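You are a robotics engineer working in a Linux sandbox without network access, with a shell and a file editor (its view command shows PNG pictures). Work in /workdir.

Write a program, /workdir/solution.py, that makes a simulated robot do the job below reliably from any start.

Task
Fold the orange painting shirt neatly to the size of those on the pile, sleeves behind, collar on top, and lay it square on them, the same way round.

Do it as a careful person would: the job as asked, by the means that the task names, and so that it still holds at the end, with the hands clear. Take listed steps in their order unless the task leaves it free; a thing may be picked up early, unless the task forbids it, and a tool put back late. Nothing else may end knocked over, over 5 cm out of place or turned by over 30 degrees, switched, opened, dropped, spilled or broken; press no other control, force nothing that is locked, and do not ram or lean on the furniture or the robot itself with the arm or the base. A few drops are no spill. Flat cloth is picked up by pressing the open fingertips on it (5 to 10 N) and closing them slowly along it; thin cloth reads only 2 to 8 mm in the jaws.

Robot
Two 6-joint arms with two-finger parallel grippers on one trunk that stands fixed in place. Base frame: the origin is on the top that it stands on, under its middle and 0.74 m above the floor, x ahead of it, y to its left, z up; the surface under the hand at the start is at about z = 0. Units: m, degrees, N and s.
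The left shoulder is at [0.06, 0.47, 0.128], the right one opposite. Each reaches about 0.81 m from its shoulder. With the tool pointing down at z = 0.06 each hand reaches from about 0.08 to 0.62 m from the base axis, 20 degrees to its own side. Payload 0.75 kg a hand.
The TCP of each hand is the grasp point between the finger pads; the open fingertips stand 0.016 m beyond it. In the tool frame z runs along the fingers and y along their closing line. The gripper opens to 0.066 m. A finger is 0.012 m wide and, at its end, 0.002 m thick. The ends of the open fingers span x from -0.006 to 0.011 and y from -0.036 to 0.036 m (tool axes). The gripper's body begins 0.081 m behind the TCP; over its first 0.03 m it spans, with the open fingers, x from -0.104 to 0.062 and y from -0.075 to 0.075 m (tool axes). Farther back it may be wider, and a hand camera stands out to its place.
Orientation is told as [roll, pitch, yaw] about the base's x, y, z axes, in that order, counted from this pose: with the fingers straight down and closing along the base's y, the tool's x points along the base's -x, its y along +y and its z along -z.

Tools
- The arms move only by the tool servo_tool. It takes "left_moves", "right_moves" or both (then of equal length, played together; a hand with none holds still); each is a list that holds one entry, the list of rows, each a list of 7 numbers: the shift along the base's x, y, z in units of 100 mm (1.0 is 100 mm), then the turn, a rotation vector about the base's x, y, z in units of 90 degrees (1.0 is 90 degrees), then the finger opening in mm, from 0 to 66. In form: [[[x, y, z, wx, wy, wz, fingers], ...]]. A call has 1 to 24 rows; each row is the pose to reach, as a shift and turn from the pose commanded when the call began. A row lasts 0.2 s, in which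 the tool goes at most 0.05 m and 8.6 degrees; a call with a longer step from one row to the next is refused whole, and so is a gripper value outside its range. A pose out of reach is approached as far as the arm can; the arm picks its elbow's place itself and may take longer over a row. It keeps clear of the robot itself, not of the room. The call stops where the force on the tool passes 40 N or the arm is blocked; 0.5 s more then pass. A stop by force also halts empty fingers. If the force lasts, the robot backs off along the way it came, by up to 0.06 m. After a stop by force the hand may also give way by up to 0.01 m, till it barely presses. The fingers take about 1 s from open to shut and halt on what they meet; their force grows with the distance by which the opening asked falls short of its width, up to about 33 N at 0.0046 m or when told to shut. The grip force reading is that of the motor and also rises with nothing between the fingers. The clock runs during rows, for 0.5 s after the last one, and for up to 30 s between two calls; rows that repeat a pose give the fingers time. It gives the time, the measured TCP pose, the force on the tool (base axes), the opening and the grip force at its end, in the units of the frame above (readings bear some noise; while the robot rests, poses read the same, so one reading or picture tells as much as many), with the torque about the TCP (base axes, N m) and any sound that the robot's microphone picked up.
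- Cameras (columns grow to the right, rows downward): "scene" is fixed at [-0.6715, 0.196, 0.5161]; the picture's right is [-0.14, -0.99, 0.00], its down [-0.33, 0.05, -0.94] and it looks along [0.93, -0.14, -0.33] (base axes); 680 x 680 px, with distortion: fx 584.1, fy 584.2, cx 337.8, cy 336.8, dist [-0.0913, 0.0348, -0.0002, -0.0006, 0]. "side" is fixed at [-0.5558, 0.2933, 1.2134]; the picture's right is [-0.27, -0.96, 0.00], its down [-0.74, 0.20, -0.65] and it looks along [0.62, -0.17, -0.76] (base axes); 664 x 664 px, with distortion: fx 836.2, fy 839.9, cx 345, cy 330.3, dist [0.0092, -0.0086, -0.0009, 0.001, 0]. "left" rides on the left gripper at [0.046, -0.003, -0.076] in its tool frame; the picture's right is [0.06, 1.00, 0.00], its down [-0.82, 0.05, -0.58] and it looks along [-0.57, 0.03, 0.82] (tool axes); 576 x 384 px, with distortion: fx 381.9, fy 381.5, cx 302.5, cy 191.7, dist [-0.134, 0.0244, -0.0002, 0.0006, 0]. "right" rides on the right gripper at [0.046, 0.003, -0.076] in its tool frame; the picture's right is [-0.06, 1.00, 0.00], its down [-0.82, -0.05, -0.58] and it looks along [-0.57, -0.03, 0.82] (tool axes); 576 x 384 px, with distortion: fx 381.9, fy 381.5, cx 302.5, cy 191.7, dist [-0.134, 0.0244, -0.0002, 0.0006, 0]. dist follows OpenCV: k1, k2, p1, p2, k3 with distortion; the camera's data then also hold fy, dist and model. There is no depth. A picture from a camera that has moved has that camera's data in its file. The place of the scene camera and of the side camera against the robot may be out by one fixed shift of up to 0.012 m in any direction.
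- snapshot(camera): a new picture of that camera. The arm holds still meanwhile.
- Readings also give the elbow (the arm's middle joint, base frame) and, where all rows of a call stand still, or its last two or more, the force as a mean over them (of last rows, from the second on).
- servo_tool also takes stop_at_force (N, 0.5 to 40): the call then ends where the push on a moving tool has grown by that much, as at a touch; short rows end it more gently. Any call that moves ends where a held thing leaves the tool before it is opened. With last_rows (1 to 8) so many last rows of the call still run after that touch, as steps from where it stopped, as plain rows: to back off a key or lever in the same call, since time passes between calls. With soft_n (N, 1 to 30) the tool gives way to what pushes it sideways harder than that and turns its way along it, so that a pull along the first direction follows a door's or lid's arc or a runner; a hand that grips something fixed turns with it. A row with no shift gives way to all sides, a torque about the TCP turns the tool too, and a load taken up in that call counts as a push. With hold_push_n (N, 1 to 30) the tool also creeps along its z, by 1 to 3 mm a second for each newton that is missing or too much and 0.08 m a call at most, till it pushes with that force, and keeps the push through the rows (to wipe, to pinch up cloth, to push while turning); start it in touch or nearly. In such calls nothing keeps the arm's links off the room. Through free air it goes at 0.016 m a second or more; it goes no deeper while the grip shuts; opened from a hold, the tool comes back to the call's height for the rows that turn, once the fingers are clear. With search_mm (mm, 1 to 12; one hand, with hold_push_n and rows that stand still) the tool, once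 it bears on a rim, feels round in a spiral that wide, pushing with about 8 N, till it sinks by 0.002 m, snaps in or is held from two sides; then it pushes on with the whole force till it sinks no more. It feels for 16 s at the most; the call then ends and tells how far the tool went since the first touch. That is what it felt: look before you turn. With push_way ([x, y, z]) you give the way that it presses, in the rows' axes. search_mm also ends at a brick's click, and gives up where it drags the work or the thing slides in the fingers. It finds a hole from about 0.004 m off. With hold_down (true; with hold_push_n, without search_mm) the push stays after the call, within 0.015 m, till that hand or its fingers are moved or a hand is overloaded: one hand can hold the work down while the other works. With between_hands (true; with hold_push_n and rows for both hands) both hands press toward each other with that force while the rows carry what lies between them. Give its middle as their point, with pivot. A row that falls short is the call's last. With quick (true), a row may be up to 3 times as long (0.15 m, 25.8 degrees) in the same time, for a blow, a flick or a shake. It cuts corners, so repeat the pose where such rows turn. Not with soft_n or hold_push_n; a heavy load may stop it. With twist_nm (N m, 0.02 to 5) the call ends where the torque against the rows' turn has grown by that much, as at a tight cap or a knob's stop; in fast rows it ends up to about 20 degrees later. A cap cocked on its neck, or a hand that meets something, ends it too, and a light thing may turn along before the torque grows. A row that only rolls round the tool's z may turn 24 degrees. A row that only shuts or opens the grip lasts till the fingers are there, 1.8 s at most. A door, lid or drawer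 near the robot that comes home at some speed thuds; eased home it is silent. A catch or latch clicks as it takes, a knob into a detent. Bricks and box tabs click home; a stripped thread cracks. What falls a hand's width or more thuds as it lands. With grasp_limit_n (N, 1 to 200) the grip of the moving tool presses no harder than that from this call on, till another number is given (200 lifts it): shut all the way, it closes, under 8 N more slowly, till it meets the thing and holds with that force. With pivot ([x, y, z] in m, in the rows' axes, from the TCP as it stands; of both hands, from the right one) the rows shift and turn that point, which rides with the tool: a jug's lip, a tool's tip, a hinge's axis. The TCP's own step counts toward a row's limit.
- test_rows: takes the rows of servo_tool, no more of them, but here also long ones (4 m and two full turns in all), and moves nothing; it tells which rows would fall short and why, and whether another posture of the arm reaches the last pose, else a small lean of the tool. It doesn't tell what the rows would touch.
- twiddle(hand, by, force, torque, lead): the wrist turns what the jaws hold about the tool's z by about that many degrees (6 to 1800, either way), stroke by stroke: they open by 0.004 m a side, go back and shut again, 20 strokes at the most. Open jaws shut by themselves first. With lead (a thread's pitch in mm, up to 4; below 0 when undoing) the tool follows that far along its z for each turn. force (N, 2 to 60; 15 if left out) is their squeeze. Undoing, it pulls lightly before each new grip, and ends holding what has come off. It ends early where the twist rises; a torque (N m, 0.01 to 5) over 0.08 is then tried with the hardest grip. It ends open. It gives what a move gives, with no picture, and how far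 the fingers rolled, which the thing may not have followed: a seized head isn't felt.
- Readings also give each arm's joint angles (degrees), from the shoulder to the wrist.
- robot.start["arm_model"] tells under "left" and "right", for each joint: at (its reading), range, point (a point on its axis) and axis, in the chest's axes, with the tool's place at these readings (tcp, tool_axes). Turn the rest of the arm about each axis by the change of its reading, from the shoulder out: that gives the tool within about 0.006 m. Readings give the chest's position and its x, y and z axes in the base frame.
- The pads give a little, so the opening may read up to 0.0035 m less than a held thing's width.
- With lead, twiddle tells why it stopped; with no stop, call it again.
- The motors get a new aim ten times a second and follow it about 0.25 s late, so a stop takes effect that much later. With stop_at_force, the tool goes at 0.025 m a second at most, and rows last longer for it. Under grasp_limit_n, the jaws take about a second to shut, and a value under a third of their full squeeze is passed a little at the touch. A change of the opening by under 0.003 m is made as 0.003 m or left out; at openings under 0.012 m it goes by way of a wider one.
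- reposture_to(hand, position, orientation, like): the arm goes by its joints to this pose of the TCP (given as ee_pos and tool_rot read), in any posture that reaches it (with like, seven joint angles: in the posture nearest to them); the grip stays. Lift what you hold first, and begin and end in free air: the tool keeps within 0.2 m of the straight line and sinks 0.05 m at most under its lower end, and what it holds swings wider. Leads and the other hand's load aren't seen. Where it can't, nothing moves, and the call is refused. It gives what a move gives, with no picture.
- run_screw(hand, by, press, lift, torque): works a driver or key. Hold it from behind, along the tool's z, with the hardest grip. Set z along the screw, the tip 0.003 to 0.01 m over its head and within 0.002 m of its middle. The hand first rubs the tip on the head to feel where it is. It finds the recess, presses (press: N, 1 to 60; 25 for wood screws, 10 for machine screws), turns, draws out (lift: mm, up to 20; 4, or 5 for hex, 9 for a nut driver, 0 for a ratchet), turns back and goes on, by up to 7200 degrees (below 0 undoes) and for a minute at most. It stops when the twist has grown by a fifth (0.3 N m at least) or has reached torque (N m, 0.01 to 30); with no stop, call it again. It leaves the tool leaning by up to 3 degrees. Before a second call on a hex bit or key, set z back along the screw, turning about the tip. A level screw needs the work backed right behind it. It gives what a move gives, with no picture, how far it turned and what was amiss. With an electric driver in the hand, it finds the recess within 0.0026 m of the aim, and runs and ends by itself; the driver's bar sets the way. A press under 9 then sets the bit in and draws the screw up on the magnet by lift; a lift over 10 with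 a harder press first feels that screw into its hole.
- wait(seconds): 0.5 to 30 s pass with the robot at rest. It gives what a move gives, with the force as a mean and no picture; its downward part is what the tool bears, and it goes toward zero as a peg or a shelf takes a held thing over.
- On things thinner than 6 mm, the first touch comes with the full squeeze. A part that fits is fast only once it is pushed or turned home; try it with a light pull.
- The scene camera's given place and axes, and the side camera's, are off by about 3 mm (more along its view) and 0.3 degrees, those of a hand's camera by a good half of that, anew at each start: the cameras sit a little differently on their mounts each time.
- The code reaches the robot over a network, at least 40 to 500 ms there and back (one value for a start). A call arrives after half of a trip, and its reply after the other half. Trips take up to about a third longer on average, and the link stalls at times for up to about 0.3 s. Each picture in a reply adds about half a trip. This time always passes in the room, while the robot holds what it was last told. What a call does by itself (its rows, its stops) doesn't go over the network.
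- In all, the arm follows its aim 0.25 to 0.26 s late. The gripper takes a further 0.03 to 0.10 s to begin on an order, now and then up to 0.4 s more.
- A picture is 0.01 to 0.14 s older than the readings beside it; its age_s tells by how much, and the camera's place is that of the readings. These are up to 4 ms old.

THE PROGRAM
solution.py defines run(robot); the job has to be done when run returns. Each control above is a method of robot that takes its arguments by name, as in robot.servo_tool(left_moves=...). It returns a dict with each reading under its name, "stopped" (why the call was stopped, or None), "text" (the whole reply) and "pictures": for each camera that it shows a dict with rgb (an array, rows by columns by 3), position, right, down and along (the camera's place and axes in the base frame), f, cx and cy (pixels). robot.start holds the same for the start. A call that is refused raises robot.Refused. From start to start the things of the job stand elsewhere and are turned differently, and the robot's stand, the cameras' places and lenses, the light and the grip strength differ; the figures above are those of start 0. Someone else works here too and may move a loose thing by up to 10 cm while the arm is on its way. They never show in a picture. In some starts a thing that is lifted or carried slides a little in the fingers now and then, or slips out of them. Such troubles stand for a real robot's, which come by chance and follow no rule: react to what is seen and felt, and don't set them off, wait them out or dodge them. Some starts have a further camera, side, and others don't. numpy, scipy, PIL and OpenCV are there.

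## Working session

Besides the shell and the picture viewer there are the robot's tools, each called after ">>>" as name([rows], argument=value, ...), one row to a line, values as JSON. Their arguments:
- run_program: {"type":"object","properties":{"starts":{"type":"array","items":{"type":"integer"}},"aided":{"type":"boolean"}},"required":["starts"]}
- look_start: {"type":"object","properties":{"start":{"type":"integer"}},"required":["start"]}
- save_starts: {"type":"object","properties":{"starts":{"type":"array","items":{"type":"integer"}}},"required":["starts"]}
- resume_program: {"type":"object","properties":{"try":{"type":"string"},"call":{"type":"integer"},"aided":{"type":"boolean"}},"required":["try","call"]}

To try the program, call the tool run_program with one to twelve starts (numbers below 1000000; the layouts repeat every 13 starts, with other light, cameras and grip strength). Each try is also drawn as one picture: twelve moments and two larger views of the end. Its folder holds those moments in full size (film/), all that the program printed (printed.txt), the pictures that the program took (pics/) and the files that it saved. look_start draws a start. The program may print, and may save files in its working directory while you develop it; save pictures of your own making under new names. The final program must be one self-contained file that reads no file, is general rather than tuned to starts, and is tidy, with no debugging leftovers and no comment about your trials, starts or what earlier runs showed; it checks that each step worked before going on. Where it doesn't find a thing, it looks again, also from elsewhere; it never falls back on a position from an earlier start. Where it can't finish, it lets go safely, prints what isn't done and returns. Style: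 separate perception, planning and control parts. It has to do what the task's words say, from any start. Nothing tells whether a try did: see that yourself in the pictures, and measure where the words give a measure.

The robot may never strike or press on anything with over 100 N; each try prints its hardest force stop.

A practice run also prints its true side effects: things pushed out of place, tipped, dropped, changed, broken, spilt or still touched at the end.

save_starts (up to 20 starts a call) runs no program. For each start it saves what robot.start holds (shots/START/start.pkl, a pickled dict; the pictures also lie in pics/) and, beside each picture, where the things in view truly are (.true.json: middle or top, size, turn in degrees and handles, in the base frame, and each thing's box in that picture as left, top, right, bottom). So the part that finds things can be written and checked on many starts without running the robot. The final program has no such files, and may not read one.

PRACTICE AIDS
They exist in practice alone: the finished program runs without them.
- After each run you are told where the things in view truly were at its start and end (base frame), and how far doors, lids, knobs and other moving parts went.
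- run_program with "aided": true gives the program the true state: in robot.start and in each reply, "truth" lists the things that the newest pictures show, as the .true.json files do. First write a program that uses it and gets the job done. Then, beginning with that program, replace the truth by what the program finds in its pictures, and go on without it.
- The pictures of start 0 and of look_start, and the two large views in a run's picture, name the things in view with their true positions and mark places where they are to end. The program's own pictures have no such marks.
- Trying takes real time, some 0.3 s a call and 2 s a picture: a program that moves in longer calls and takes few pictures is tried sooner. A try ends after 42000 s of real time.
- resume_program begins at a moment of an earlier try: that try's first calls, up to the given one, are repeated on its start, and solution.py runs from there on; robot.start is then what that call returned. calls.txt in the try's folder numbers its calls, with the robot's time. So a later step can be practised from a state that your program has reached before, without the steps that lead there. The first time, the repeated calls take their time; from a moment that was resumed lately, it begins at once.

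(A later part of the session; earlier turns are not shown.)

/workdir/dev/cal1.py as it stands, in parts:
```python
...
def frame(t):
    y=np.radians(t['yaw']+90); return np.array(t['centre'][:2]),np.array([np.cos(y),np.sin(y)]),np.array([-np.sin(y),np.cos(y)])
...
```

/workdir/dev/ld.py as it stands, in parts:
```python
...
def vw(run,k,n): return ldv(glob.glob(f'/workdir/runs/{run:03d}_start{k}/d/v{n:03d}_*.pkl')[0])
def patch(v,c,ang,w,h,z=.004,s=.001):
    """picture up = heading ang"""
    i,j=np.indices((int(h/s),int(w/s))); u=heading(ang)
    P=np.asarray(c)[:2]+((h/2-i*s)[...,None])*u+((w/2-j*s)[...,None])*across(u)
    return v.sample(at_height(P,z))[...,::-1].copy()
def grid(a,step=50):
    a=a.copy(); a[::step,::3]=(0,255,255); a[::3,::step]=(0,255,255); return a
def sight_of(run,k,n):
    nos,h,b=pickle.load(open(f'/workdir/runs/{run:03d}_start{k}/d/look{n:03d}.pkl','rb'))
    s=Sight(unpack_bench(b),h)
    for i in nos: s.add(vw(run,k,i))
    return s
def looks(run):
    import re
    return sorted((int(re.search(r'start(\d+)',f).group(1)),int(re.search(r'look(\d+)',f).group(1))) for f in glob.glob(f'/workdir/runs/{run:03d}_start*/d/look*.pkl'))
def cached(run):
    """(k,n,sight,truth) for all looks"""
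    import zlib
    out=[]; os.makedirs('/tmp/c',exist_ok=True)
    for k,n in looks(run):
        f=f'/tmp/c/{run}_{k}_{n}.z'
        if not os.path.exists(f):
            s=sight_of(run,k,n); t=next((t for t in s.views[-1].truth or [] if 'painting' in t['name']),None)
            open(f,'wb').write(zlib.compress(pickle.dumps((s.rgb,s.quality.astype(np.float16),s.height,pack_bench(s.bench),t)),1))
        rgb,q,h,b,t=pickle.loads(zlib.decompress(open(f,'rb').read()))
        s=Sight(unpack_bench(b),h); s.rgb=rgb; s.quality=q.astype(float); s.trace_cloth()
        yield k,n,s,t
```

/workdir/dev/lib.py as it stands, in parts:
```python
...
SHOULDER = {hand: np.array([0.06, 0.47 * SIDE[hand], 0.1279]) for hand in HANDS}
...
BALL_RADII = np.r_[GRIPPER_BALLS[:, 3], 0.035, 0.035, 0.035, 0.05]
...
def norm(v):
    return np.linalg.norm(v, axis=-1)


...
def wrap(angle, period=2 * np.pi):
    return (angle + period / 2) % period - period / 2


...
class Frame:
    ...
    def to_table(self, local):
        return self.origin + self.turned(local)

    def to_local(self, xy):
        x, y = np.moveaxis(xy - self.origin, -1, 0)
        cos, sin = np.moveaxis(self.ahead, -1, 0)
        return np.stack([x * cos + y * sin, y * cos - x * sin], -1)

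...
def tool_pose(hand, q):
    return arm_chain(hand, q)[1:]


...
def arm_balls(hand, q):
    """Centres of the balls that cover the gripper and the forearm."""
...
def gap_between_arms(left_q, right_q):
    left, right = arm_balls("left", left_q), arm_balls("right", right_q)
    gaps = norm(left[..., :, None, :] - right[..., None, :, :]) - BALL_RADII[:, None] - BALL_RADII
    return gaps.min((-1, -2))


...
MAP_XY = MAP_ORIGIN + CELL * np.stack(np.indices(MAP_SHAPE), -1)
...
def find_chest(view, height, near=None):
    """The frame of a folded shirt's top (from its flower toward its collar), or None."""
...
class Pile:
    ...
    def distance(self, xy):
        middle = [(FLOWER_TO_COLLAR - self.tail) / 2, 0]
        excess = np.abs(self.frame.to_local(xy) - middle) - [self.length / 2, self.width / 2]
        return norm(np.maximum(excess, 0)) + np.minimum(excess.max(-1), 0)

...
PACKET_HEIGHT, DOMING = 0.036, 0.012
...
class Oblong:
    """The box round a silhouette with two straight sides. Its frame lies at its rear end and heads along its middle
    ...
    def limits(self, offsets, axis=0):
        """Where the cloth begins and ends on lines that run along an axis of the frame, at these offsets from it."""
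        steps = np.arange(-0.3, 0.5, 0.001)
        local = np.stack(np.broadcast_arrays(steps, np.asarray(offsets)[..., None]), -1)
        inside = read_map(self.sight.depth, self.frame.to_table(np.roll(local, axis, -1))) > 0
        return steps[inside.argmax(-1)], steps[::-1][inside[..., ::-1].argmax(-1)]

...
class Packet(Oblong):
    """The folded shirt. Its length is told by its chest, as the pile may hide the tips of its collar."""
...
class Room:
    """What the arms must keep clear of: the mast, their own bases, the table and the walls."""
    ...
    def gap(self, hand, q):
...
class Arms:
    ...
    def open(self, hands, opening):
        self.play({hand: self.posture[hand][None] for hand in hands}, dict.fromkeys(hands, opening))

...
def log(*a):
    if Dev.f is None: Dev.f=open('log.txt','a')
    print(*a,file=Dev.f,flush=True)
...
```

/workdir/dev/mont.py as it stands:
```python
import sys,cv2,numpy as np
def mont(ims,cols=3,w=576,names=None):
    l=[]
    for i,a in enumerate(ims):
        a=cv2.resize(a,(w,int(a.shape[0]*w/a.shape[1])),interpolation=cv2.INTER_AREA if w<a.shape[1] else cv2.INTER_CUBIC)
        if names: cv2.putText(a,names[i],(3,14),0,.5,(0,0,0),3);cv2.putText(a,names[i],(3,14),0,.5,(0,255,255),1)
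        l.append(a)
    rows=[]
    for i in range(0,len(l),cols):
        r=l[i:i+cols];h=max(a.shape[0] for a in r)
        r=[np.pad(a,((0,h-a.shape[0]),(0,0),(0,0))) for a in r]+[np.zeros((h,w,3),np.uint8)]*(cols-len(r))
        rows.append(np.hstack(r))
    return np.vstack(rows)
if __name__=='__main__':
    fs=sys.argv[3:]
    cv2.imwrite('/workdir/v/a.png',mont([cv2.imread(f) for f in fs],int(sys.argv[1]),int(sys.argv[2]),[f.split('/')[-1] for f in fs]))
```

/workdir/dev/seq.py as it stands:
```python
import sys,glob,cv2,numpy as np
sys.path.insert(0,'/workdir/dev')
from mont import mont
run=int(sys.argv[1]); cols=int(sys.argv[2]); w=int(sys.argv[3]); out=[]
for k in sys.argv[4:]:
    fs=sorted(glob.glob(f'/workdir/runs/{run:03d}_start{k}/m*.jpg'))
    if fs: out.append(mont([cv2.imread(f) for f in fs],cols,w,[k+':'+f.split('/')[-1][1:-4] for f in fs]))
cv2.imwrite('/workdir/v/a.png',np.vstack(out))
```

```bash
cd /workdir && ls runs/017_start36/d | grep "^v2[234]" | tr '\n' ' '; grep -A16 "MOVE carrying" runs/017_start36/log.txt | cut -c1-260; cat > /tmp/e.py <<'EOF'
from ld import *
ims=[];L=[]
for k,ns in ((36,range(219,242)),(33,range(143,160)),(30,range(136,139))):
    for n in ns:
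        if glob.glob(f'/workdir/runs/017_start{k}/d/v{n:03d}_*'): ims.append(vw(17,k,n).rgb[...,::-1].copy()); L.append(f'{k}:{n}')
cv2.imwrite('/workdir/v/a.png',mont(ims,4,480,L))
EOF
dev/py /tmp/e.py
```

```text
v220_right.pkl v229_right.pkl v231_right.pkl v233_right.pkl v237_right.pkl v245_right.pkl v247_left.pkl MOVE carrying 1.07 32 from [[0.277, -0.005, 0.004], [0.11, -0.005, 0.004]] to [[0.209, -0.158, 0.065], [0.289, -0.305, 0.065]] (7,)
#221 t=478.1 r=5692 l n=18q tip [ 0.277 -0.005  0.079] err [-2.  -1.5  3.2] q [ 63  54  29   6 110 -26] F [-3.2, 8.2, -2.2] w 45.7 0.0  
#221 t=478.1 r=5692 r n=18q tip [ 0.11  -0.005  0.079] err [-0.   0.2 -2.4] q [ 84   6 116   0  24 160] F [0.0, 1.5, 1.1] w 46.1 0.1  
#224 t=481.0 r=5707 l n=2 tip [ 0.277 -0.005  0.008] err [-2.9  1.4 -1.4] q [ 63  54  43   6  97 -28] F [0.5, -3.8, 6.2] w 45.4 0.1  
#224 t=481.0 r=5707 r n=2 tip [ 0.11  -0.005  0.008] err [-2.2 -1.7  2.8] q [ 83  16 116   5  19 150] F [-0.9, -2.2, 0.6] w 46.1 0.0  
#225 t=488.3 PINCH l [ 0.2716 -0.0062  0.0043] aim [ 0.2774 -0.0054  0.008 ] F [-2.3, 1.7, 9.2] w 6.1 16.7 
#225 t=488.3 PINCH r [0.1166 0.0004 0.005 ] aim [ 0.1104 -0.0052  0.008 ] F [1.2, -1.4, 8.2] w 7.2 13.0 
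#226 t=493.3 r=6095 l n=21 tip [ 0.138 -0.14   0.232] err [ -5.5  -0.3 -13.2] q [79 34 41  9 75 71] F [0.5, -12.0, 3.3] w 5.4 30.0  
#226 t=493.3 r=6095 r n=21 tip [ 0.121 -0.302  0.232] err [-1.9  2.  -5.8] q [ 59 -41 121   9  91  66] F [0.7, 5.4, 1.1] w 6.5 10.1  
#227 t=502.8 r=6378 l n=20 tip [ 0.199 -0.141  0.14 ] err [ 0.  -0.3 -9.2] q [ 76  39  48   2  68 104] F [1.8, -7.2, 0.6] w 25.9 0.0  
#227 t=502.8 r=6378 r n=20 tip [ 0.299 -0.322  0.14 ] err [ 0.4 -1.2 -9.4] q [ 23  -9 115  11  80  -8] F [0.9, 0.0, -1.5] w 26.6 0.1  
held True
#228 t=506.2 r=6391 l n=12q tip [0.206 0.4   0.343] err [-0.2  3.  -9.4] q [ 25 -42 100   0 105 104] F [0.1, -0.8, 2.1] w 65.9 0.0  
#228 t=506.2 r=6391 r n=12q tip [ 0.195 -0.273  0.455] err [-1.7 -3.3 -5.4] q [  84  -23   70  -34  112 -139] F [0.2, -0.2, -1.9] w 65.9 0.0  
#229 view right [[0.133, -0.355, 0.002], [0.302, -0.309, 0.042], [0.199, -0.3, 0.045], [0.151, -0.207, 0.043]] [0.308, -0.198, 0.043] 0.31 0.108 C [[0.093, -0.213, 0.046], [0.131, -0.371, 0.027], [0.33, -0.324, 0.053], [0.254, -0.126, 0.048]]
#230 t=507.9 r=6398 r n=2q tip [ 0.192 -0.268  0.455] err [-2.7 -2.7 -5.3] q [  74  -28   73  -19  104 -160] F [0.0, 1.3, 3.5] w 65.9 0.1  
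#231 view right [[0.133, -0.355, 0.002], [0.302, -0.309, 0.042], [0.199, -0.3, 0.045], [0.151, -0.207, 0.043]] [0.308, -0.198, 0.043] 0.31 0.108 C [[0.093, -0.213, 0.046], [0.131, -0.371, 0.027], [0.33, -0.324, 0.053], [0.254, -0.126, 0.048]]
```

View /workdir/v/a.png

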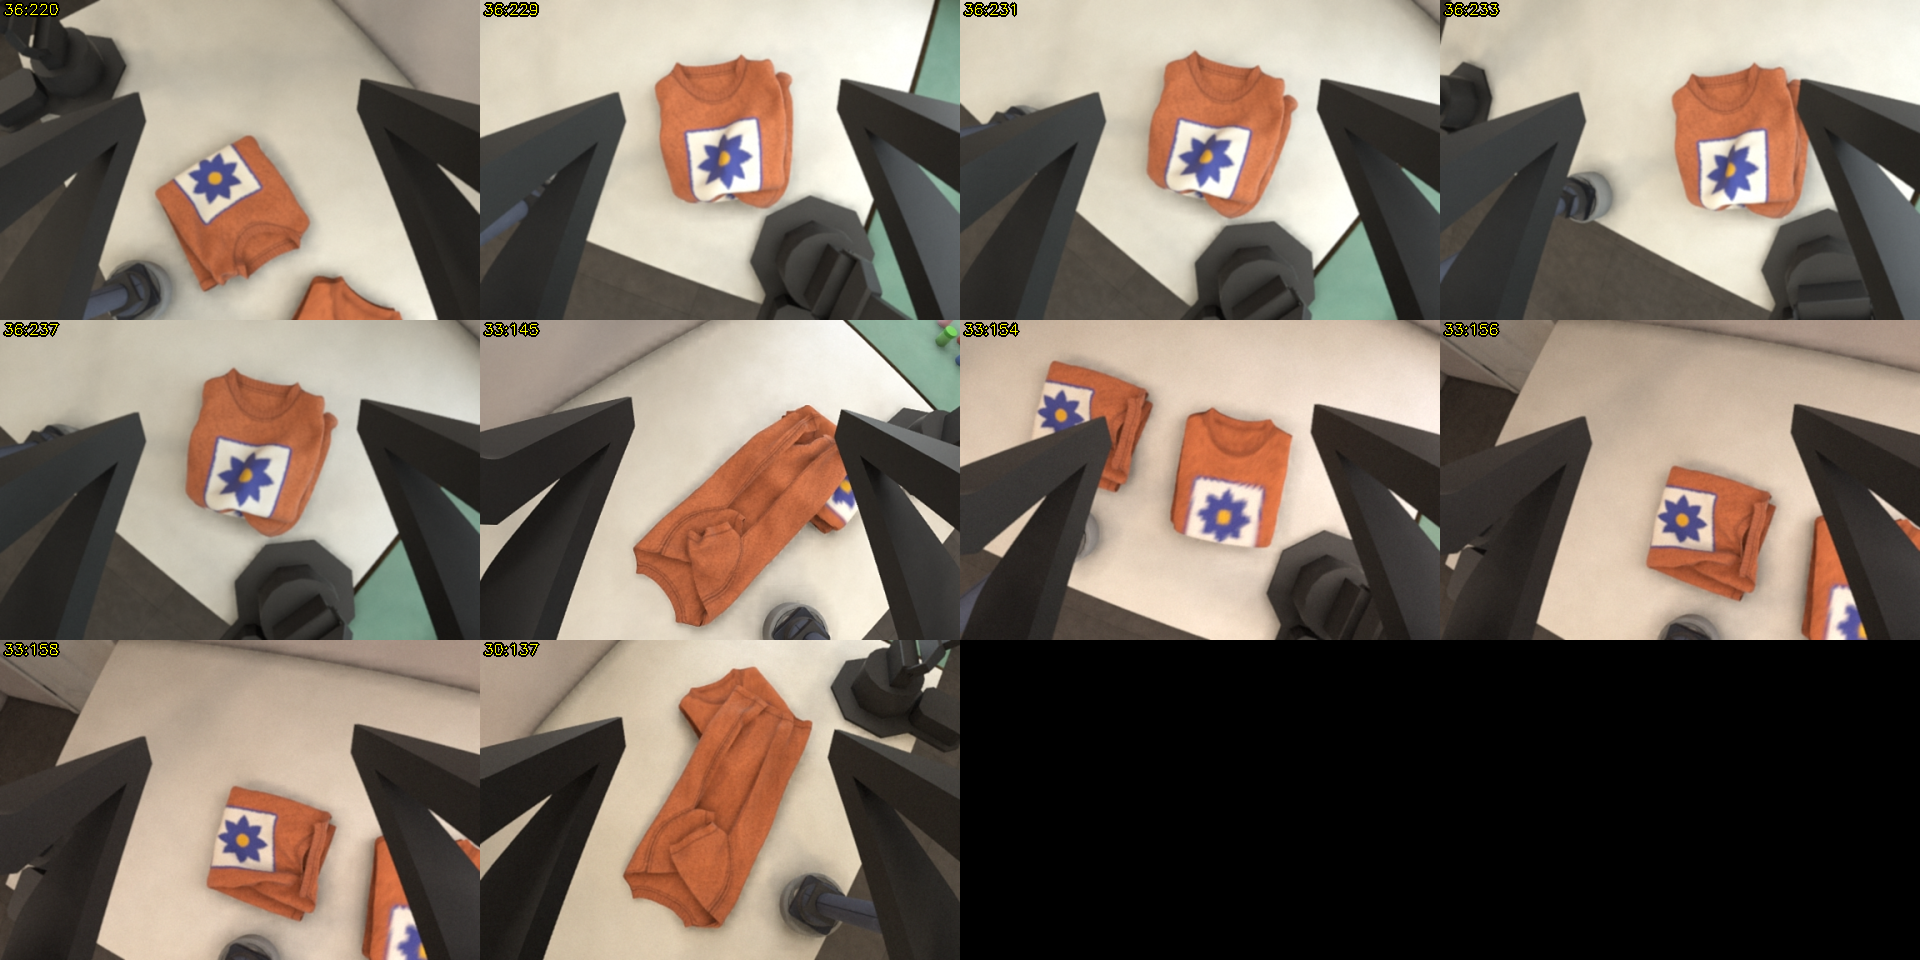

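```bash
cd /workdir
sed -n '/^def plan_stretching/,/^def side_grips/p' /tmp/src_v4/25_moves.py; for k in 15 18 19 24 25; do grep -h "MOVE stre" runs/009_start$k/log.txt | head -2; done; dev/py dev/seq.py 9 12 165 15 18 19 24 25; cp v/a.png /tmp/a1.png; dev/py dev/seq.py 17 12 165 38; python3 -c "
import cv2,numpy as np; cv2.imwrite('v/a.png',np.vstack([cv2.imread('/tmp/a1.png'),cv2.imread('v/a.png')]))"
```

```text
def plan_stretching(bench, room, sight, head):
    """Both hands lift a drawn-out shirt by its head and its tail, so that it falls open, and lay it down."""
    tails = sight.ranked_corners(lambda corners: norm(corners - head))
    heads = sight.ranked_corners(lambda corners: norm(corners - tails[0]) - 0.5 * norm(corners - head))
    options = [np.array([sight.grip_at(end).origin for end in (heads[0], tail)]) for tail in tails[:2]]
    options = [grips[np.argsort(-bench.side * grips[:, 1])] for grips in options if norm(grips[0] - grips[1]) > 0.33]

    def plan(grips):
        half = min(norm(grips[0] - grips[1]) + 0.02, 0.48) / 2
        ends = np.array([[half, 0], [-half, 0]])
        moves = []
        for sign in (1, -1):
            body = np.vstack([1.08 * ends, [[0.12 - half, -0.3 * sign], [half - 0.12, -0.26 * sign]]])
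            marks = [body[[2]] * 0.95, ends[[1]] + [0, 0.02 * sign]]
            angles = np.radians(90 * bench.side + sign * np.arange(-7.5, 31, 7.5))
            moves.append(plan_two_handed_lay(bench, room, grips, ends, body, np.array([0, sign]), angles, marks, 0.034))
        if not any(moves):
            raise Trouble("no room to lay the shirt")
        return min(filter(None, moves), key=lambda move: move.cost - 20 * min(bench.on_table(move.outcome).min(), 0))

    return first_possible(plan, zip(grips for grips in options if within_reach(bench, grips)), 2)


def side_grips(sight, lie, sign):
MOVE stretching 0.18 35 from [[0.209, -0.402, 0.0], [0.199, 0.048, 0.0]] to [[0.191, -0.353, 0.012], [0.129, 0.113, 0.012]] (7,)
MOVE stretching 0.2 34 from [[0.434, -0.359, 0.0], [0.201, 0.052, 0.0]] to [[0.191, -0.358, 0.012], [0.129, 0.118, 0.012]] (7,)
MOVE stretching 0.12 34 from [[0.382, -0.42, 0.0], [0.174, -0.031, 0.0]] to [[0.11, -0.348, 0.012], [0.05, 0.108, 0.012]] (7,)
MOVE stretching 0.13 34 from [[0.343, -0.447, 0.0], [0.184, -0.016, 0.0]] to [[0.111, -0.357, 0.012], [0.049, 0.117, 0.012]] (7,)
MOVE stretching 0.02 35 from [[0.378, -0.342, 0.0], [0.197, 0.048, 0.0]] to [[0.351, -0.303, 0.012], [0.409, 0.143, 0.012]] (7,)
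MOVE stretching 0.23 35 from [[0.378, -0.364, 0.0], [0.167, 0.045, 0.0]] to [[0.191, -0.418, 0.012], [0.129, 0.058, 0.012]] (7,)
MOVE stretching 0.15 34 from [[0.251, -0.382, 0.0], [0.176, 0.034, 0.0]] to [[0.169, -0.359, 0.012], [0.111, 0.079, 0.012]] (7,)
MOVE stretching 0.03 34 from [[0.29, -0.436, 0.0], [0.169, -0.016, 0.0]] to [[0.41, -0.247, 0.012], [0.35, 0.207, 0.012]] (7,)
MOVE stretching 0.05 32 from [[0.212, -0.435, 0.0], [0.172, -0.014, 0.0]] to [[0.409, -0.24, 0.012], [0.351, 0.2, 0.012]] (7,)
```

View /workdir/v/a.png

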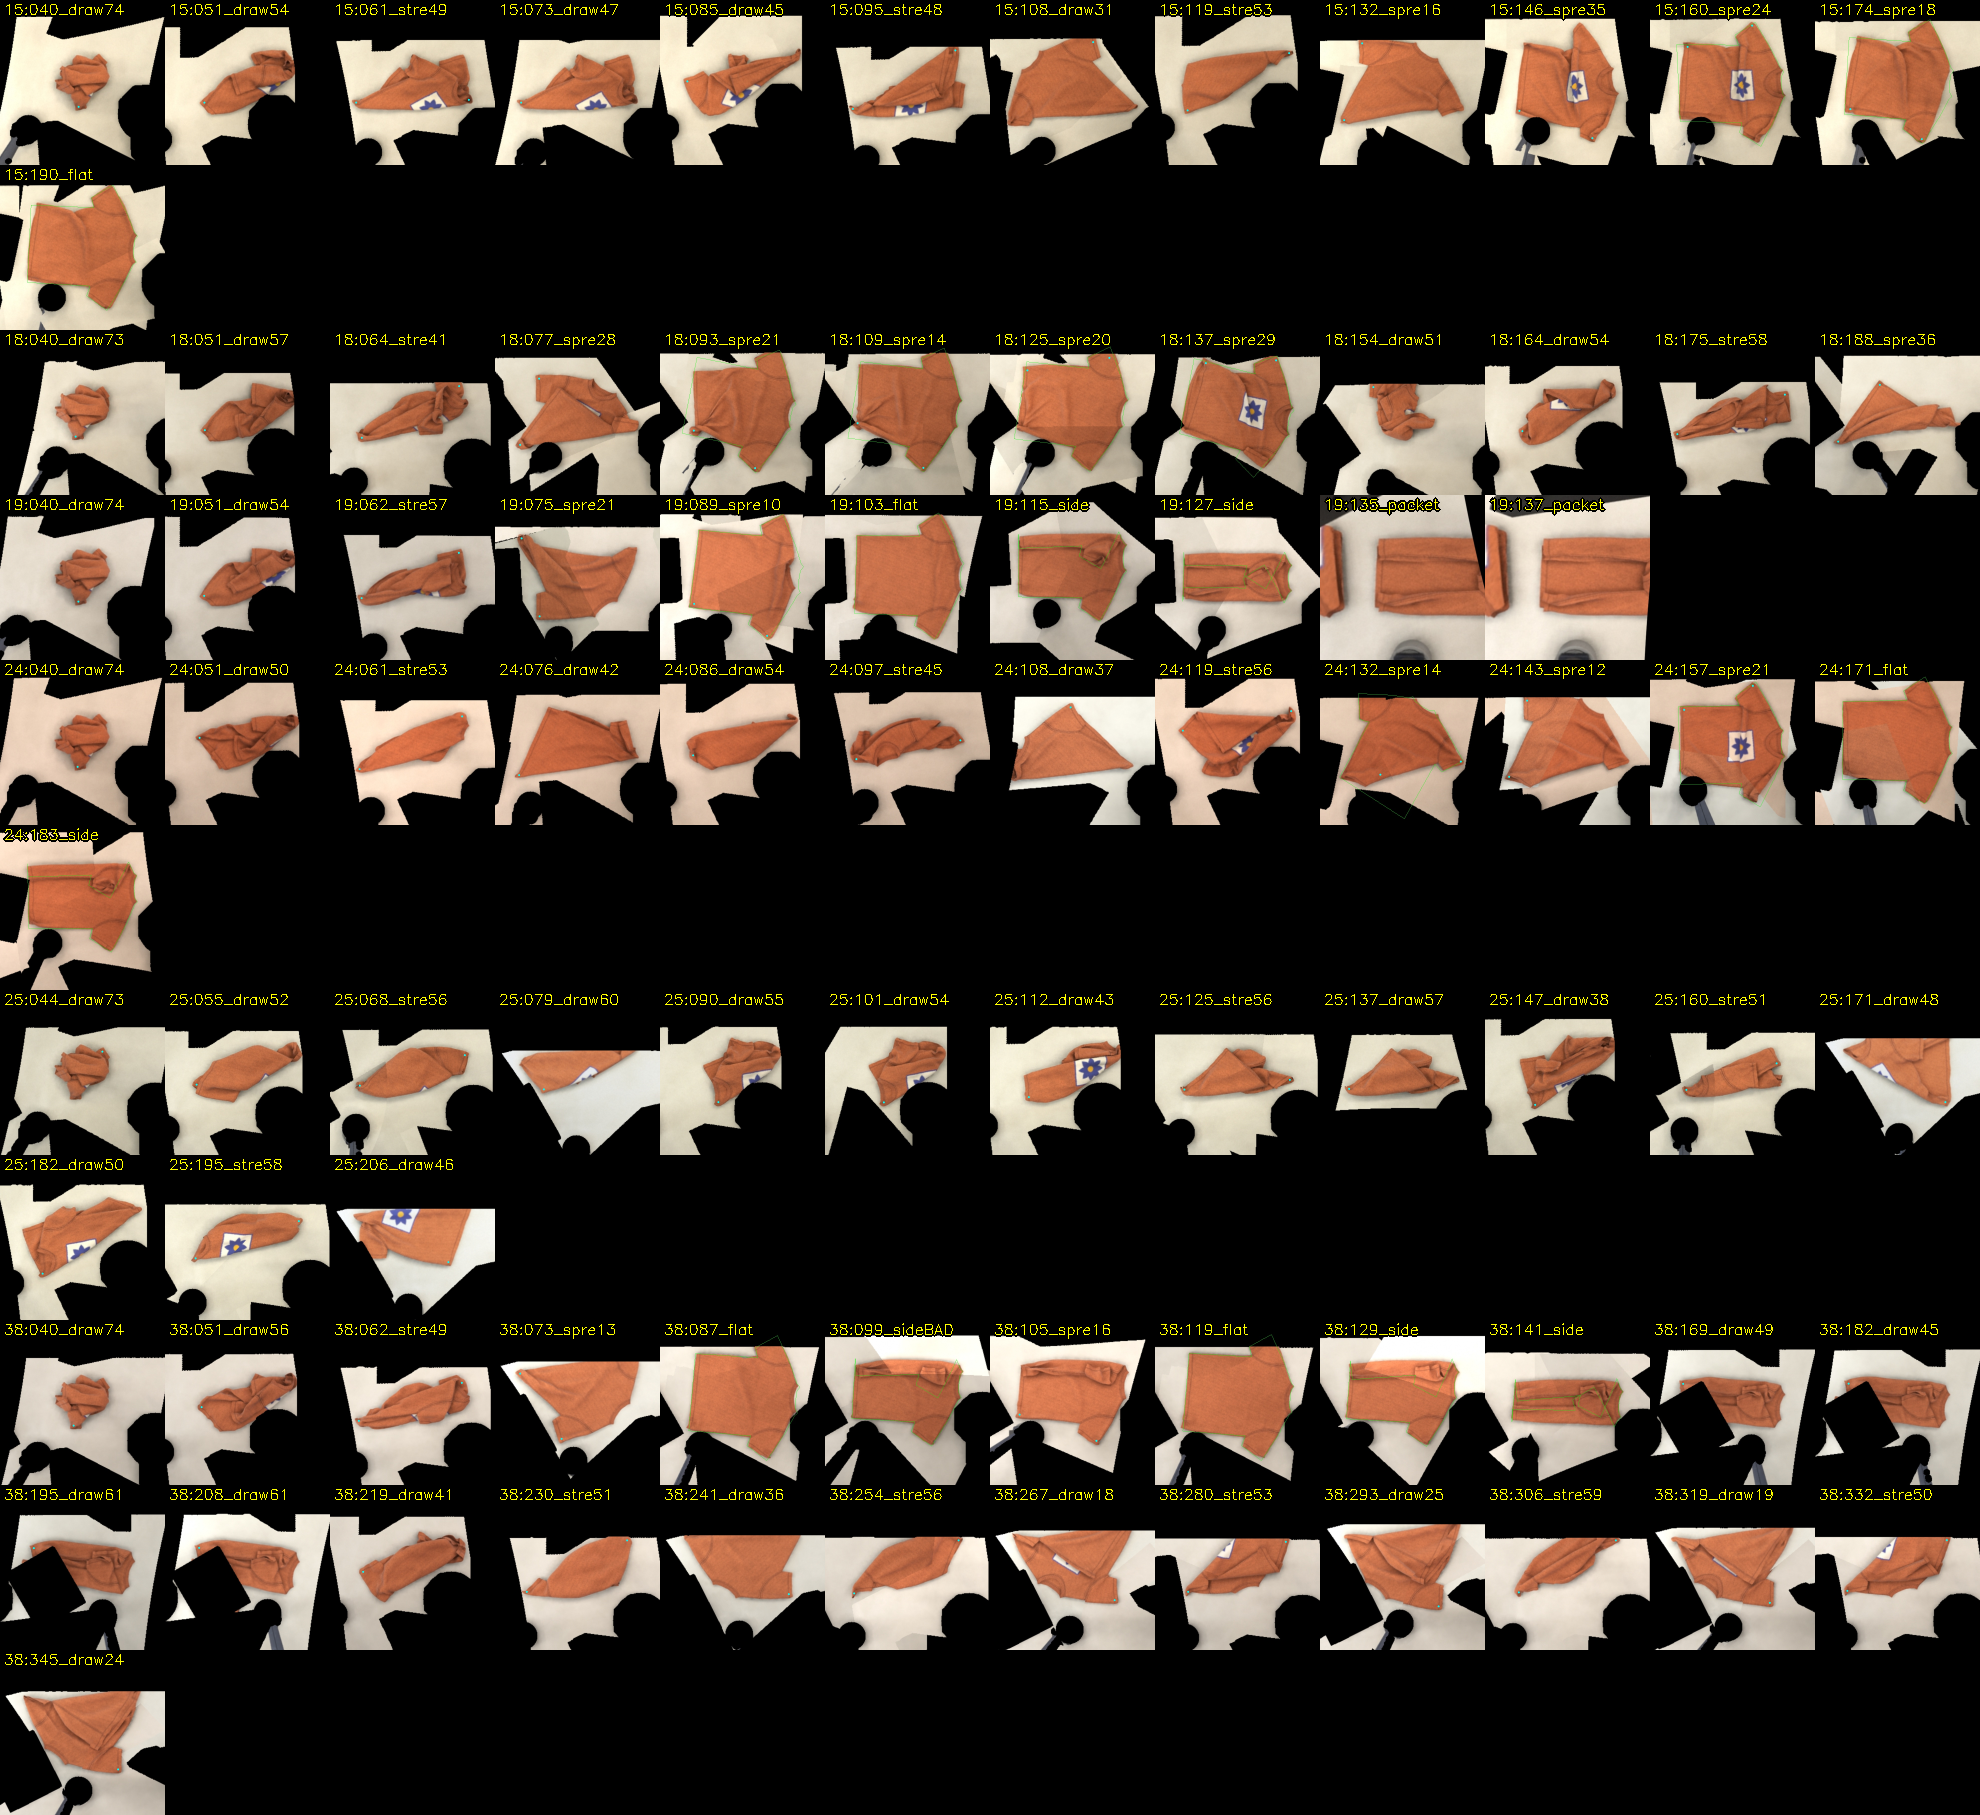

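```bash
cd /workdir && cat > /tmp/e.py <<'EOF'
from ld import *
import re,collections
ims=[];L=[]
for f in sorted(glob.glob('/workdir/runs/00[6-9]_start*/log.txt')):
    T=open(f).read().split('\n'); d=os.path.dirname(f); n=0
    for i,l in enumerate(T):
        m=re.match(r'#(\d+)',l)
        if m: n=int(m.group(1))
        if l.startswith('MOVE stre') and ' to ' in l:
            e=np.array(eval(re.search(r'to (\[\[.*\]\])',l).group(1)))
            if e[0,1]<0: continue
            nx=[g for g in sorted(glob.glob(d+'/m*.jpg')) if int(g.split('/')[-1][1:4])>n]
            if nx: ims.append(cv2.imread(nx[0])); L.append(f"{d[-10:].replace('_start',':')} x{e[0,0]:.2f} {nx[0].split('/')[-1][5:-4]}")
o=np.argsort([l.split()[1] for l in L]); cv2.imwrite('/workdir/v/a.png',mont([ims[i] for i in o],9,210,[L[i] for i in o]))
W=collections.defaultdict(list)
for f in sorted(glob.glob('/workdir/runs/01[67]_start*/log.txt')+glob.glob('/workdir/runs/009_start*/log.txt')):
    for l in open(f):
        if l.startswith('MOVE'): name=l.split()[1]
        if 'PINCH' in l: W[name].append(float(re.search(r' w (\S+)',l).group(1)))
for k,v in W.items(): print(k,len(v),np.percentile(v,[0,5,25,50,75,100]),sum(np.array(v)<.7))
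for n in (145,158): 
    t=[t for t in vw(17,33,n).truth if 'painting' in t['name']][0]; print(t)
EOF
dev/py /tmp/e.py; for k in 27 29 30 33 35 36 38; do echo $k; grep -h "halfwidths \[a\|^STRIP\|^LIE flat" runs/017_start$k/log.txt | sed 's/array//g' | cut -c1-110; done
```

```text
drawing_out 135 [ 0.    2.27  3.1   3.5   4.6  35.5 ] 3
stretching 160 [1.8   2.1   2.675 3.2   4.    8.2  ] 0
spreading 102 [1.6   2.2   2.825 3.3   4.3   6.2  ] 0
side_fold 68 [2.    2.235 2.9   3.6   4.3   5.2  ] 0
half 6 [0.    0.55  2.225 3.35  4.4   5.4  ] 1
transfer 2 [6.    6.115 6.575 7.15  7.725 8.3  ] 0
towing 18 [1.8   2.31  2.725 3.2   4.    5.3  ] 0
collar_fold 2 [2.2   2.315 2.775 3.35  3.925 4.5  ] 0
carrying 6 [5.3  5.5  6.15 6.75 7.35 8.3 ] 0
half_fold 14 [0.    0.    1.825 2.8   3.175 4.8  ] 3
clearing 1 [5.4 5.4 5.4 5.4 5.4 5.4] 0
{'name': 'orange painting shirt', 'centre': [0.207, -0.069, 0.022], 'corners': [[0.11, 0.111, 0.011], [0.15, -0.289, 0.049], [0.294, -0.274, 0.043], [0.281, 0.119, 0.006]], 'top_z': 0.075, 'own_corners': [[0.252, -0.281, 0.075], [0.199, -0.279, 0.072], [0.239, 0.034, 0.014], [0.171, 0.011, 0.02]], 'lies_open': 0.49, 'neck': [0.192, 0.122, 0.002]}
{'name': 'orange painting shirt', 'centre': [0.193, 0.043, 0.014], 'corners': [[0.093, 0.118, 0.013], [0.098, -0.053, 0.009], [0.282, -0.049, 0.02], [0.283, 0.134, 0.026]], 'top_z': 0.05, 'own_corners': [[0.203, -0.048, 0.008], [0.169, -0.049, 0.01], [0.239, 0.039, 0.011], [0.165, 0.052, 0.01]], 'lies_open': 0.26, 'neck': [0.202, -0.033, 0.03]}
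27
LIE flat misfit 4.8 lack 20 [ 0.2056 -0.1042] 86 strain [-0.023 -0.002  0.03 ] folds 0 print 0
halfwidths [([0.077, 0.092])]
halfwidths [([0.079, 0.092]), ([0.086, 0.087])]
STRIP [ 0.199 -0.106] 85.2 L 0.428 W 0.177 bulge 0.003 widths [0.159 0.177 0.168]
LIE flat misfit 3.8 lack 13 [ 0.2263 -0.0841] 88 strain [-0.02   0.004 -0.019] folds 0 print 883
LIE flat misfit 4.1 lack 28 [ 0.2061 -0.0972] 88 strain [-0.016  0.001  0.037] folds 0 print 0
halfwidths [([0.08 , 0.091])]
halfwidths [([0.082, 0.089]), ([0.09 , 0.098])]
STRIP [ 0.202 -0.103] 87.8 L 0.434 W 0.183 bulge 0.003 widths [0.159 0.181 0.183]
29
LIE flat misfit 2.8 lack 7 [ 0.2268 -0.0864] 89 strain [-0.016  0.013  0.013] folds 0 print 862
LIE flat misfit 2.6 lack 11 [ 0.2206 -0.0894] 88 strain [-0.014 -0.     0.   ] folds 0 print 0
halfwidths [([0.087, 0.097])]
halfwidths [([0.082, 0.093]), ([0.089, 0.1  ])]
STRIP [ 0.224 -0.097] 89.9 L 0.434 W 0.186 bulge 0.004 widths [0.165 0.189 0.189]
30
LIE flat misfit 3.5 lack 12 [ 0.2256 -0.0546] 89 strain [-0.023  0.001 -0.007] folds 0 print 746
LIE flat misfit 3.0 lack 13 [ 0.2233 -0.0721] 89 strain [-0.019  0.009  0.022] folds 0 print 0
halfwidths [([0.092, 0.092])]
halfwidths [([0.09 , 0.091]), ([0.088, 0.11 ])]
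STRIP [ 0.226 -0.081] 90.3 L 0.436 W 0.193 bulge 0.002 widths [0.167 0.194 0.194]
33
LIE flat misfit 3.8 lack 14 [ 0.2115 -0.0579] 89 strain [-0.029 -0.     0.023] folds 0 print 0
halfwidths [([0.075, 0.092])]
halfwidths [([0.082, 0.096]), ([0.086, 0.095])]
STRIP [ 0.22  -0.062] 90.9 L 0.431 W 0.185 bulge 0.001 widths [0.163 0.185 0.181]
LIE flat misfit 4.8 lack 10 [ 0.2231 -0.0713] 87 strain [-0.02   0.009 -0.009] folds 0 print 0
halfwidths [([0.098, 0.1  ])]
halfwidths [([0.09 , 0.102]), ([0.1  , 0.093])]
STRIP [ 0.225 -0.078] 87.7 L 0.432 W 0.195 bulge 0.003 widths [0.187 0.196 0.191]
35
LIE flat misfit 5.9 lack 14 [ 0.207  -0.1072] 85 strain [-0.038  0.003 -0.006] folds 0 print 691
LIE flat misfit 3.8 lack 10 [ 0.2152 -0.1215] 86 strain [-0.015 -0.003  0.029] folds 0 print 0
halfwidths [([0.089, 0.097])]
halfwidths [([0.101, 0.095]), ([0.078, 0.095])]
STRIP [ 0.204 -0.126] 85.5 L 0.433 W 0.185 bulge 0.006 widths [0.17  0.185 0.188]
36
LIE flat misfit 3.1 lack 18 [ 0.2108 -0.0756] 87 strain [-0.005  0.016  0.009] folds 0 print 0
halfwidths [([0.071, 0.097])]
halfwidths [([0.07 , 0.098]), ([0.105, 0.098])]
STRIP [ 0.202 -0.083] 86.2 L 0.437 W 0.189 bulge 0.005 widths [0.173 0.19  0.191]
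38
LIE flat misfit 3.6 lack 10 [0.2133 0.0346] 266 strain [-0.028 -0.     0.011] folds 0 print 0
halfwidths [([0.08 , 0.094])]
LIE flat misfit 3.2 lack 14 [0.2141 0.0381] 266 strain [-0.023  0.008  0.013] folds 0 print 0
halfwidths [([0.072, 0.098])]
halfwidths [([0.061, 0.097]), ([0.099, 0.086])]
STRIP [0.204 0.051] -91.4 L 0.437 W 0.175 bulge 0.003 widths [0.151 0.175 0.177]
```

View /workdir/v/a.png

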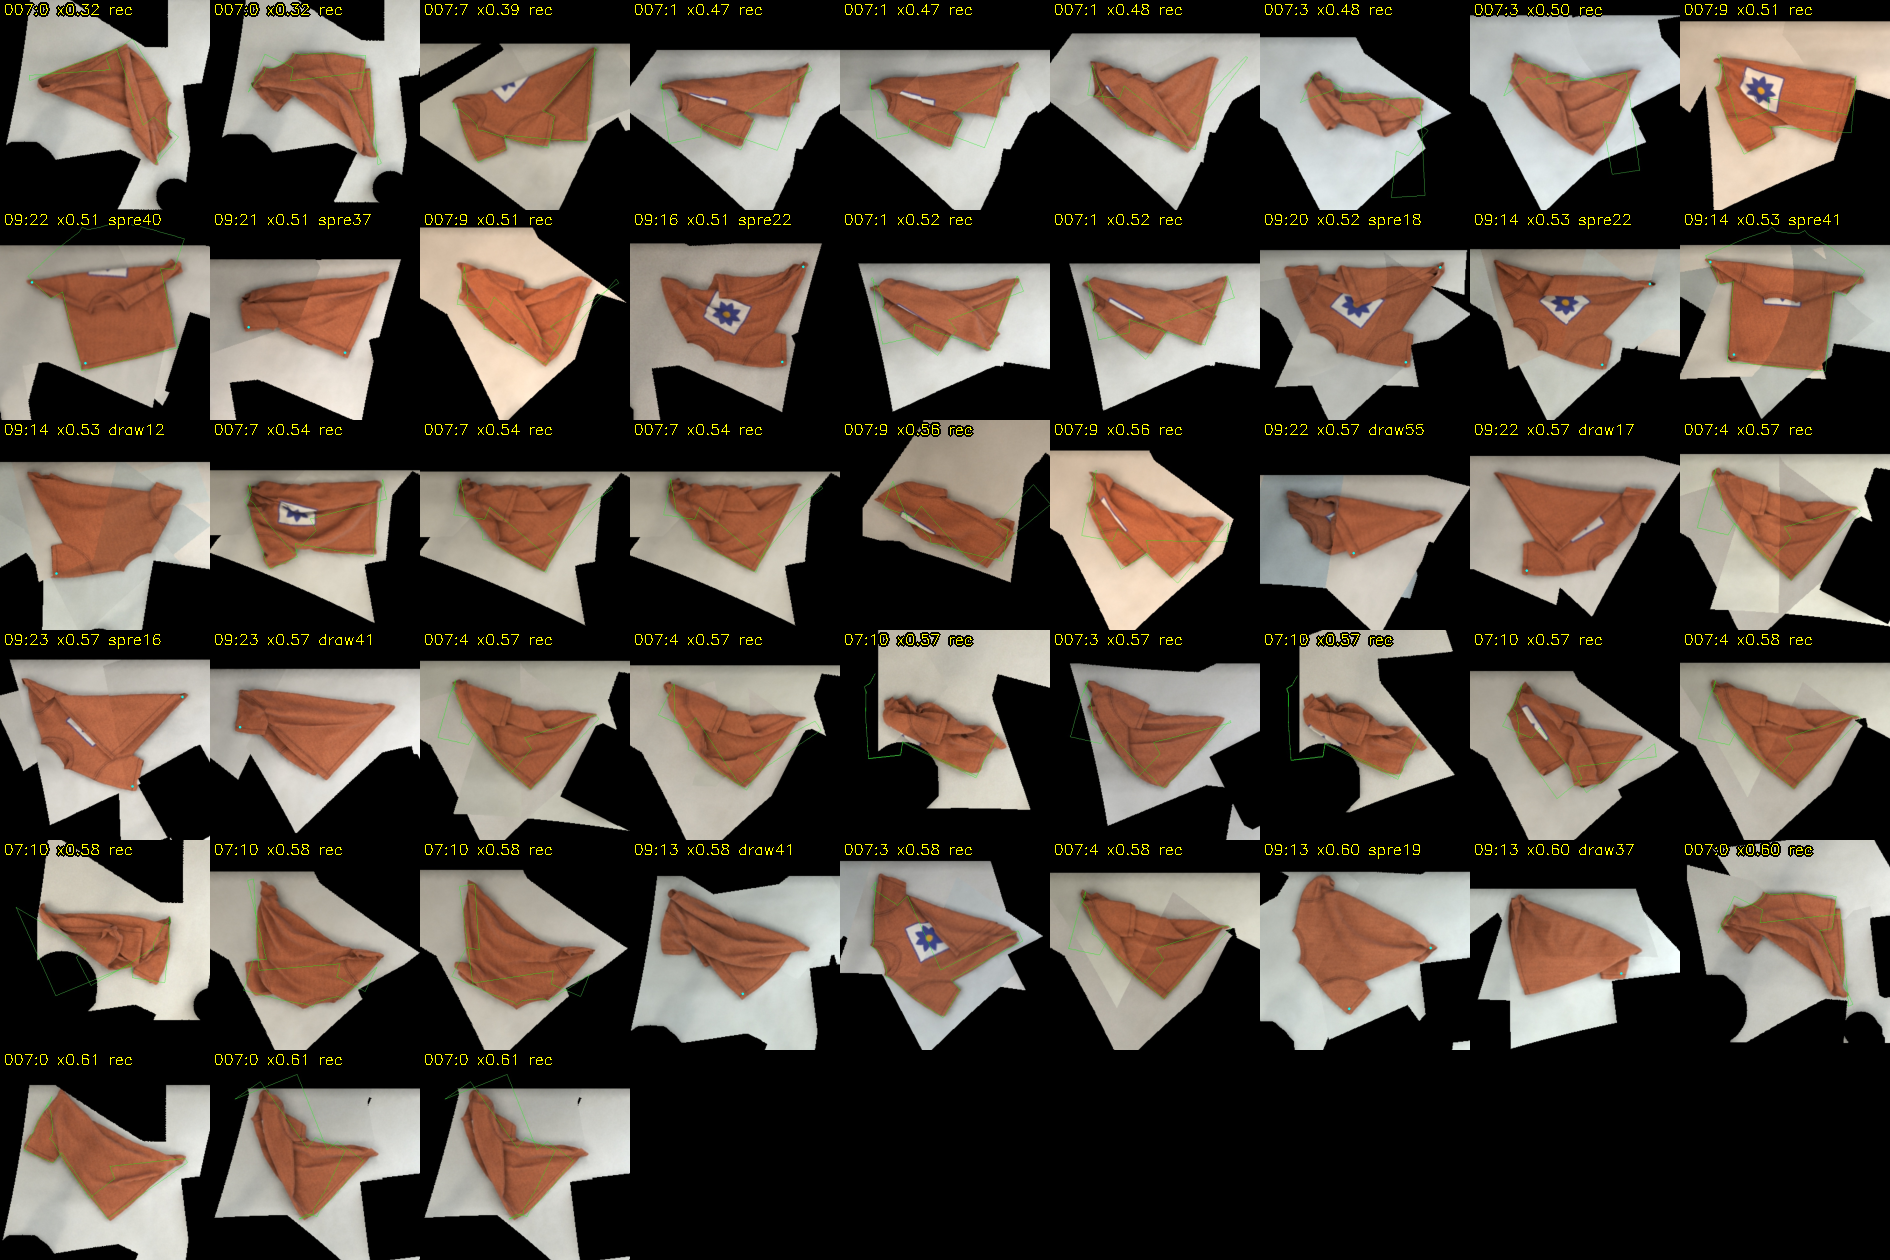

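```bash
cd /workdir && cat > /tmp/e.py <<'EOF'
from ld import *
import lib,re
lib.log=lambda *a:0
ims=[]
for k,n,nv in ((27,174,176),(33,156,158),(33,253,255),(36,218,220)):
    n=max(m for kk,m in looks(17) if kk==k and m<nv)
    s=sight_of(17,k,n); v=vw(17,k,nv); t=[t for t in v.truth if 'painting' in t['name']][0]
    for H in (.036,.028):
        c=find_chest(v,H,MAP_XY[s.cloth].mean(0)); p=Packet(s,c); o=Oblong(s,c.angle)
        lanes=np.arange(-.09,.09,.002); fr=o.limits(lanes)[1]; i=np.argmax(fr[:45]); j=45+np.argmax(fr[45:])
        print(k,H,'sil L',round(o.length,3),'W',round(o.width,3),'tips',lanes[[i,j]],fr[[i,j]],'flower',o.frame.to_local(c.origin),'ang',np.degrees(wrap(c.angle-o.frame.angle)).round(1),'collar',o.frame.to_local(p.collar))
    print('   hem',o.frame.to_local(np.array(t['own_corners'])[:2,:2]).ravel(),'neck',o.frame.to_local(np.array(t['neck'][:2])),t['neck'][2],'top',t['top_z'],'corners',o.frame.to_local(np.array(t['corners'])[:,:2]).round(3).tolist(),'pile gap',s.bench.pile.distance(s.outline).min())
    ims.append(grid(patch(v,o.frame.to_table([.11,0]),o.frame.angle,.3,.3,.015,.0006),83))
cv2.imwrite('/workdir/v/a.png',np.hstack(ims))
# collision replay
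for k,n in ((29,135),(35,215),(38,149)):
    d,_=pickle.load(open(f'/workdir/runs/017_start{k}/d/st{n:03d}.pkl','rb')); e,_=pickle.load(open(f'/workdir/runs/017_start{k}/d/st{n+1:03d}.pkl','rb'))
    print(k,'gap before',gap_between_arms(d['posture']['left'],d['posture']['right']),'after stop',gap_between_arms(e['posture']['left'],e['posture']['right']))
R=Room(-.5,.9)
for f in sorted(glob.glob('/workdir/runs/*/log.txt')):
    for l in open(f):
        m=re.search(r' ([lr]) n=.* q (\[.*?\]) F.*"(left|right) hand out of reach(.*)',l)
        if m and m.group(1)==m.group(3)[0]:
            q=np.radians([float(x) for x in m.group(2)[1:-1].split()]); B=arm_balls(m.group(3),q); r=norm((B-SHOULDER[m.group(3)])[:,:2])-BALL_RADII
            print(f[14:25],m.group(2),'tcp',tool_pose(m.group(3),q)[0].round(3),'gap',R.gap(m.group(3),q).round(3),'rmin',r[:8].argmin(),r[:8].min().round(3),m.group(4)[38:130])
EOF
dev/py /tmp/e.py
```

```text
27 0.036 sil L 0.213 W 0.187 tips [-0.042  0.048] [0.214 0.211] flower [0.0376 0.0015] ang 0.3 collar [0.1986 0.0024]
27 0.028 sil L 0.213 W 0.187 tips [-0.042  0.048] [0.214 0.211] flower [0.0359 0.002 ] ang 0.3 collar [0.1969 0.0029]
   hem [ 0.1896  0.0563  0.185  -0.0201] neck [0.2018 0.019 ] 0.007 top 0.038 corners [[0.19, -0.074], [0.193, 0.105], [0.0, 0.103], [0.003, -0.08]] pile gap 0.04412002012923835
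33 0.036 sil L 0.204 W 0.193 tips [-0.07  0.05] [0.206 0.201] flower [0.0573 0.0022] ang 11.0 collar [0.2153 0.0331]
33 0.028 sil L 0.204 W 0.193 tips [-0.07  0.05] [0.206 0.201] flower [0.055  0.0025] ang 11.0 collar [0.213  0.0333]
   hem [ 0.1871  0.0057  0.1873 -0.0283] neck [0.1721 0.005 ] 0.03 top 0.05 corners [[0.019, -0.1], [0.19, -0.099], [0.19, 0.085], [0.007, 0.09]] pile gap 0.06338989987832935
33 0.036 sil L 0.227 W 0.209 tips [-0.06   0.038] [0.227 0.227] flower [ 0.0624 -0.0082] ang -1.6 collar [ 0.2234 -0.0127]
33 0.028 sil L 0.227 W 0.209 tips [-0.06   0.038] [0.227 0.227] flower [ 0.0599 -0.0075] ang -1.6 collar [ 0.2209 -0.0119]
   hem [ 0.1715  0.0529  0.1814 -0.0422] neck [ 0.2154 -0.0122] 0.002 top 0.043 corners [[0.008, -0.105], [0.216, -0.1], [0.204, 0.086], [-0.0, 0.093]] pile gap 0.04974833225065174
36 0.036 sil L 0.219 W 0.207 tips [-0.034  0.064] [0.217 0.221] flower [0.049  0.0059] ang 4.9 collar [0.2094 0.0197]
36 0.028 sil L 0.219 W 0.207 tips [-0.034  0.064] [0.217 0.221] flower [0.0464 0.0062] ang 4.9 collar [0.2068 0.02  ]
   hem [ 0.1841 -0.001   0.1901 -0.0429] neck [0.2101 0.0121] 0.007 top 0.038 corners [[0.005, -0.093], [0.197, -0.105], [0.194, 0.105], [0.003, 0.095]] pile gap 0.041620485832084275
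29 gap before 0.10310042127671856 after stop 0.03895856815364496
35 gap before 0.09837823158370004 after stop 0.039731657239860343
38 gap before 0.09285735868034425 after stop 0.04231805356997592
007_start2/ [-51 -57 157  54 120  12] tcp [0.144 0.351 0.207] gap 0.153 rmin 2 0.008 w 11 (row 11: the arm would meet the robot's body; short by 0.007 m and 7.0 degrees)"]
007_start3/ [ 93  57  39 -15  66  41] tcp [0.073 0.177 0.026] gap 0.001 rmin 7 0.541 w 3 (row 3: the arm would meet the robot's body; short by 0.005 m and 0.0 degrees)"]
008_start2/ [-51 -57 157  54 120  12] tcp [0.144 0.351 0.207] gap 0.153 rmin 2 0.008 w 11 (row 11: the arm would meet the robot's body; short by 0.007 m and 7.0 degrees)"]
009_start15 [ 31 -26 150  -5  58 -58] tcp [ 0.209 -0.398  0.057] gap -0.022 rmin 2 0.093 w 2 (row 2: the arm would meet the robot's body; short by 0.035 m and 0.0 degrees)"]
009_start24 [ 38 -17 152 -14  57 -40] tcp [ 0.198 -0.413  0.028] gap -0.021 rmin 2 0.094 w 15 (row 15: the arm would meet the robot's body; short by 0.011 m and 2.0 degrees)"]
009_start24 [ 48 -28 144 -12  73 -44] tcp [ 0.191 -0.383  0.096] gap -0.017 rmin 2 0.098 w 10 (row 10: the arm would meet the robot's body; short by 0.009 m and 3.0 degrees)"]
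009_start25 [ 41 -12 151 -23  59 -38] tcp [ 0.211 -0.428  0.026] gap -0.02 rmin 2 0.095 w 2 (row 2: the arm would meet the robot's body; short by 0.006 m and 0.0 degrees)"]
017_start26 [ -41    9  142   28   78 -163] tcp [0.211 0.48  0.032] gap 0.01 rmin 3 0.125 w 2 (row 2: the arm would meet the robot's body; short by 0.012 m and 1.0 degrees)"]
```

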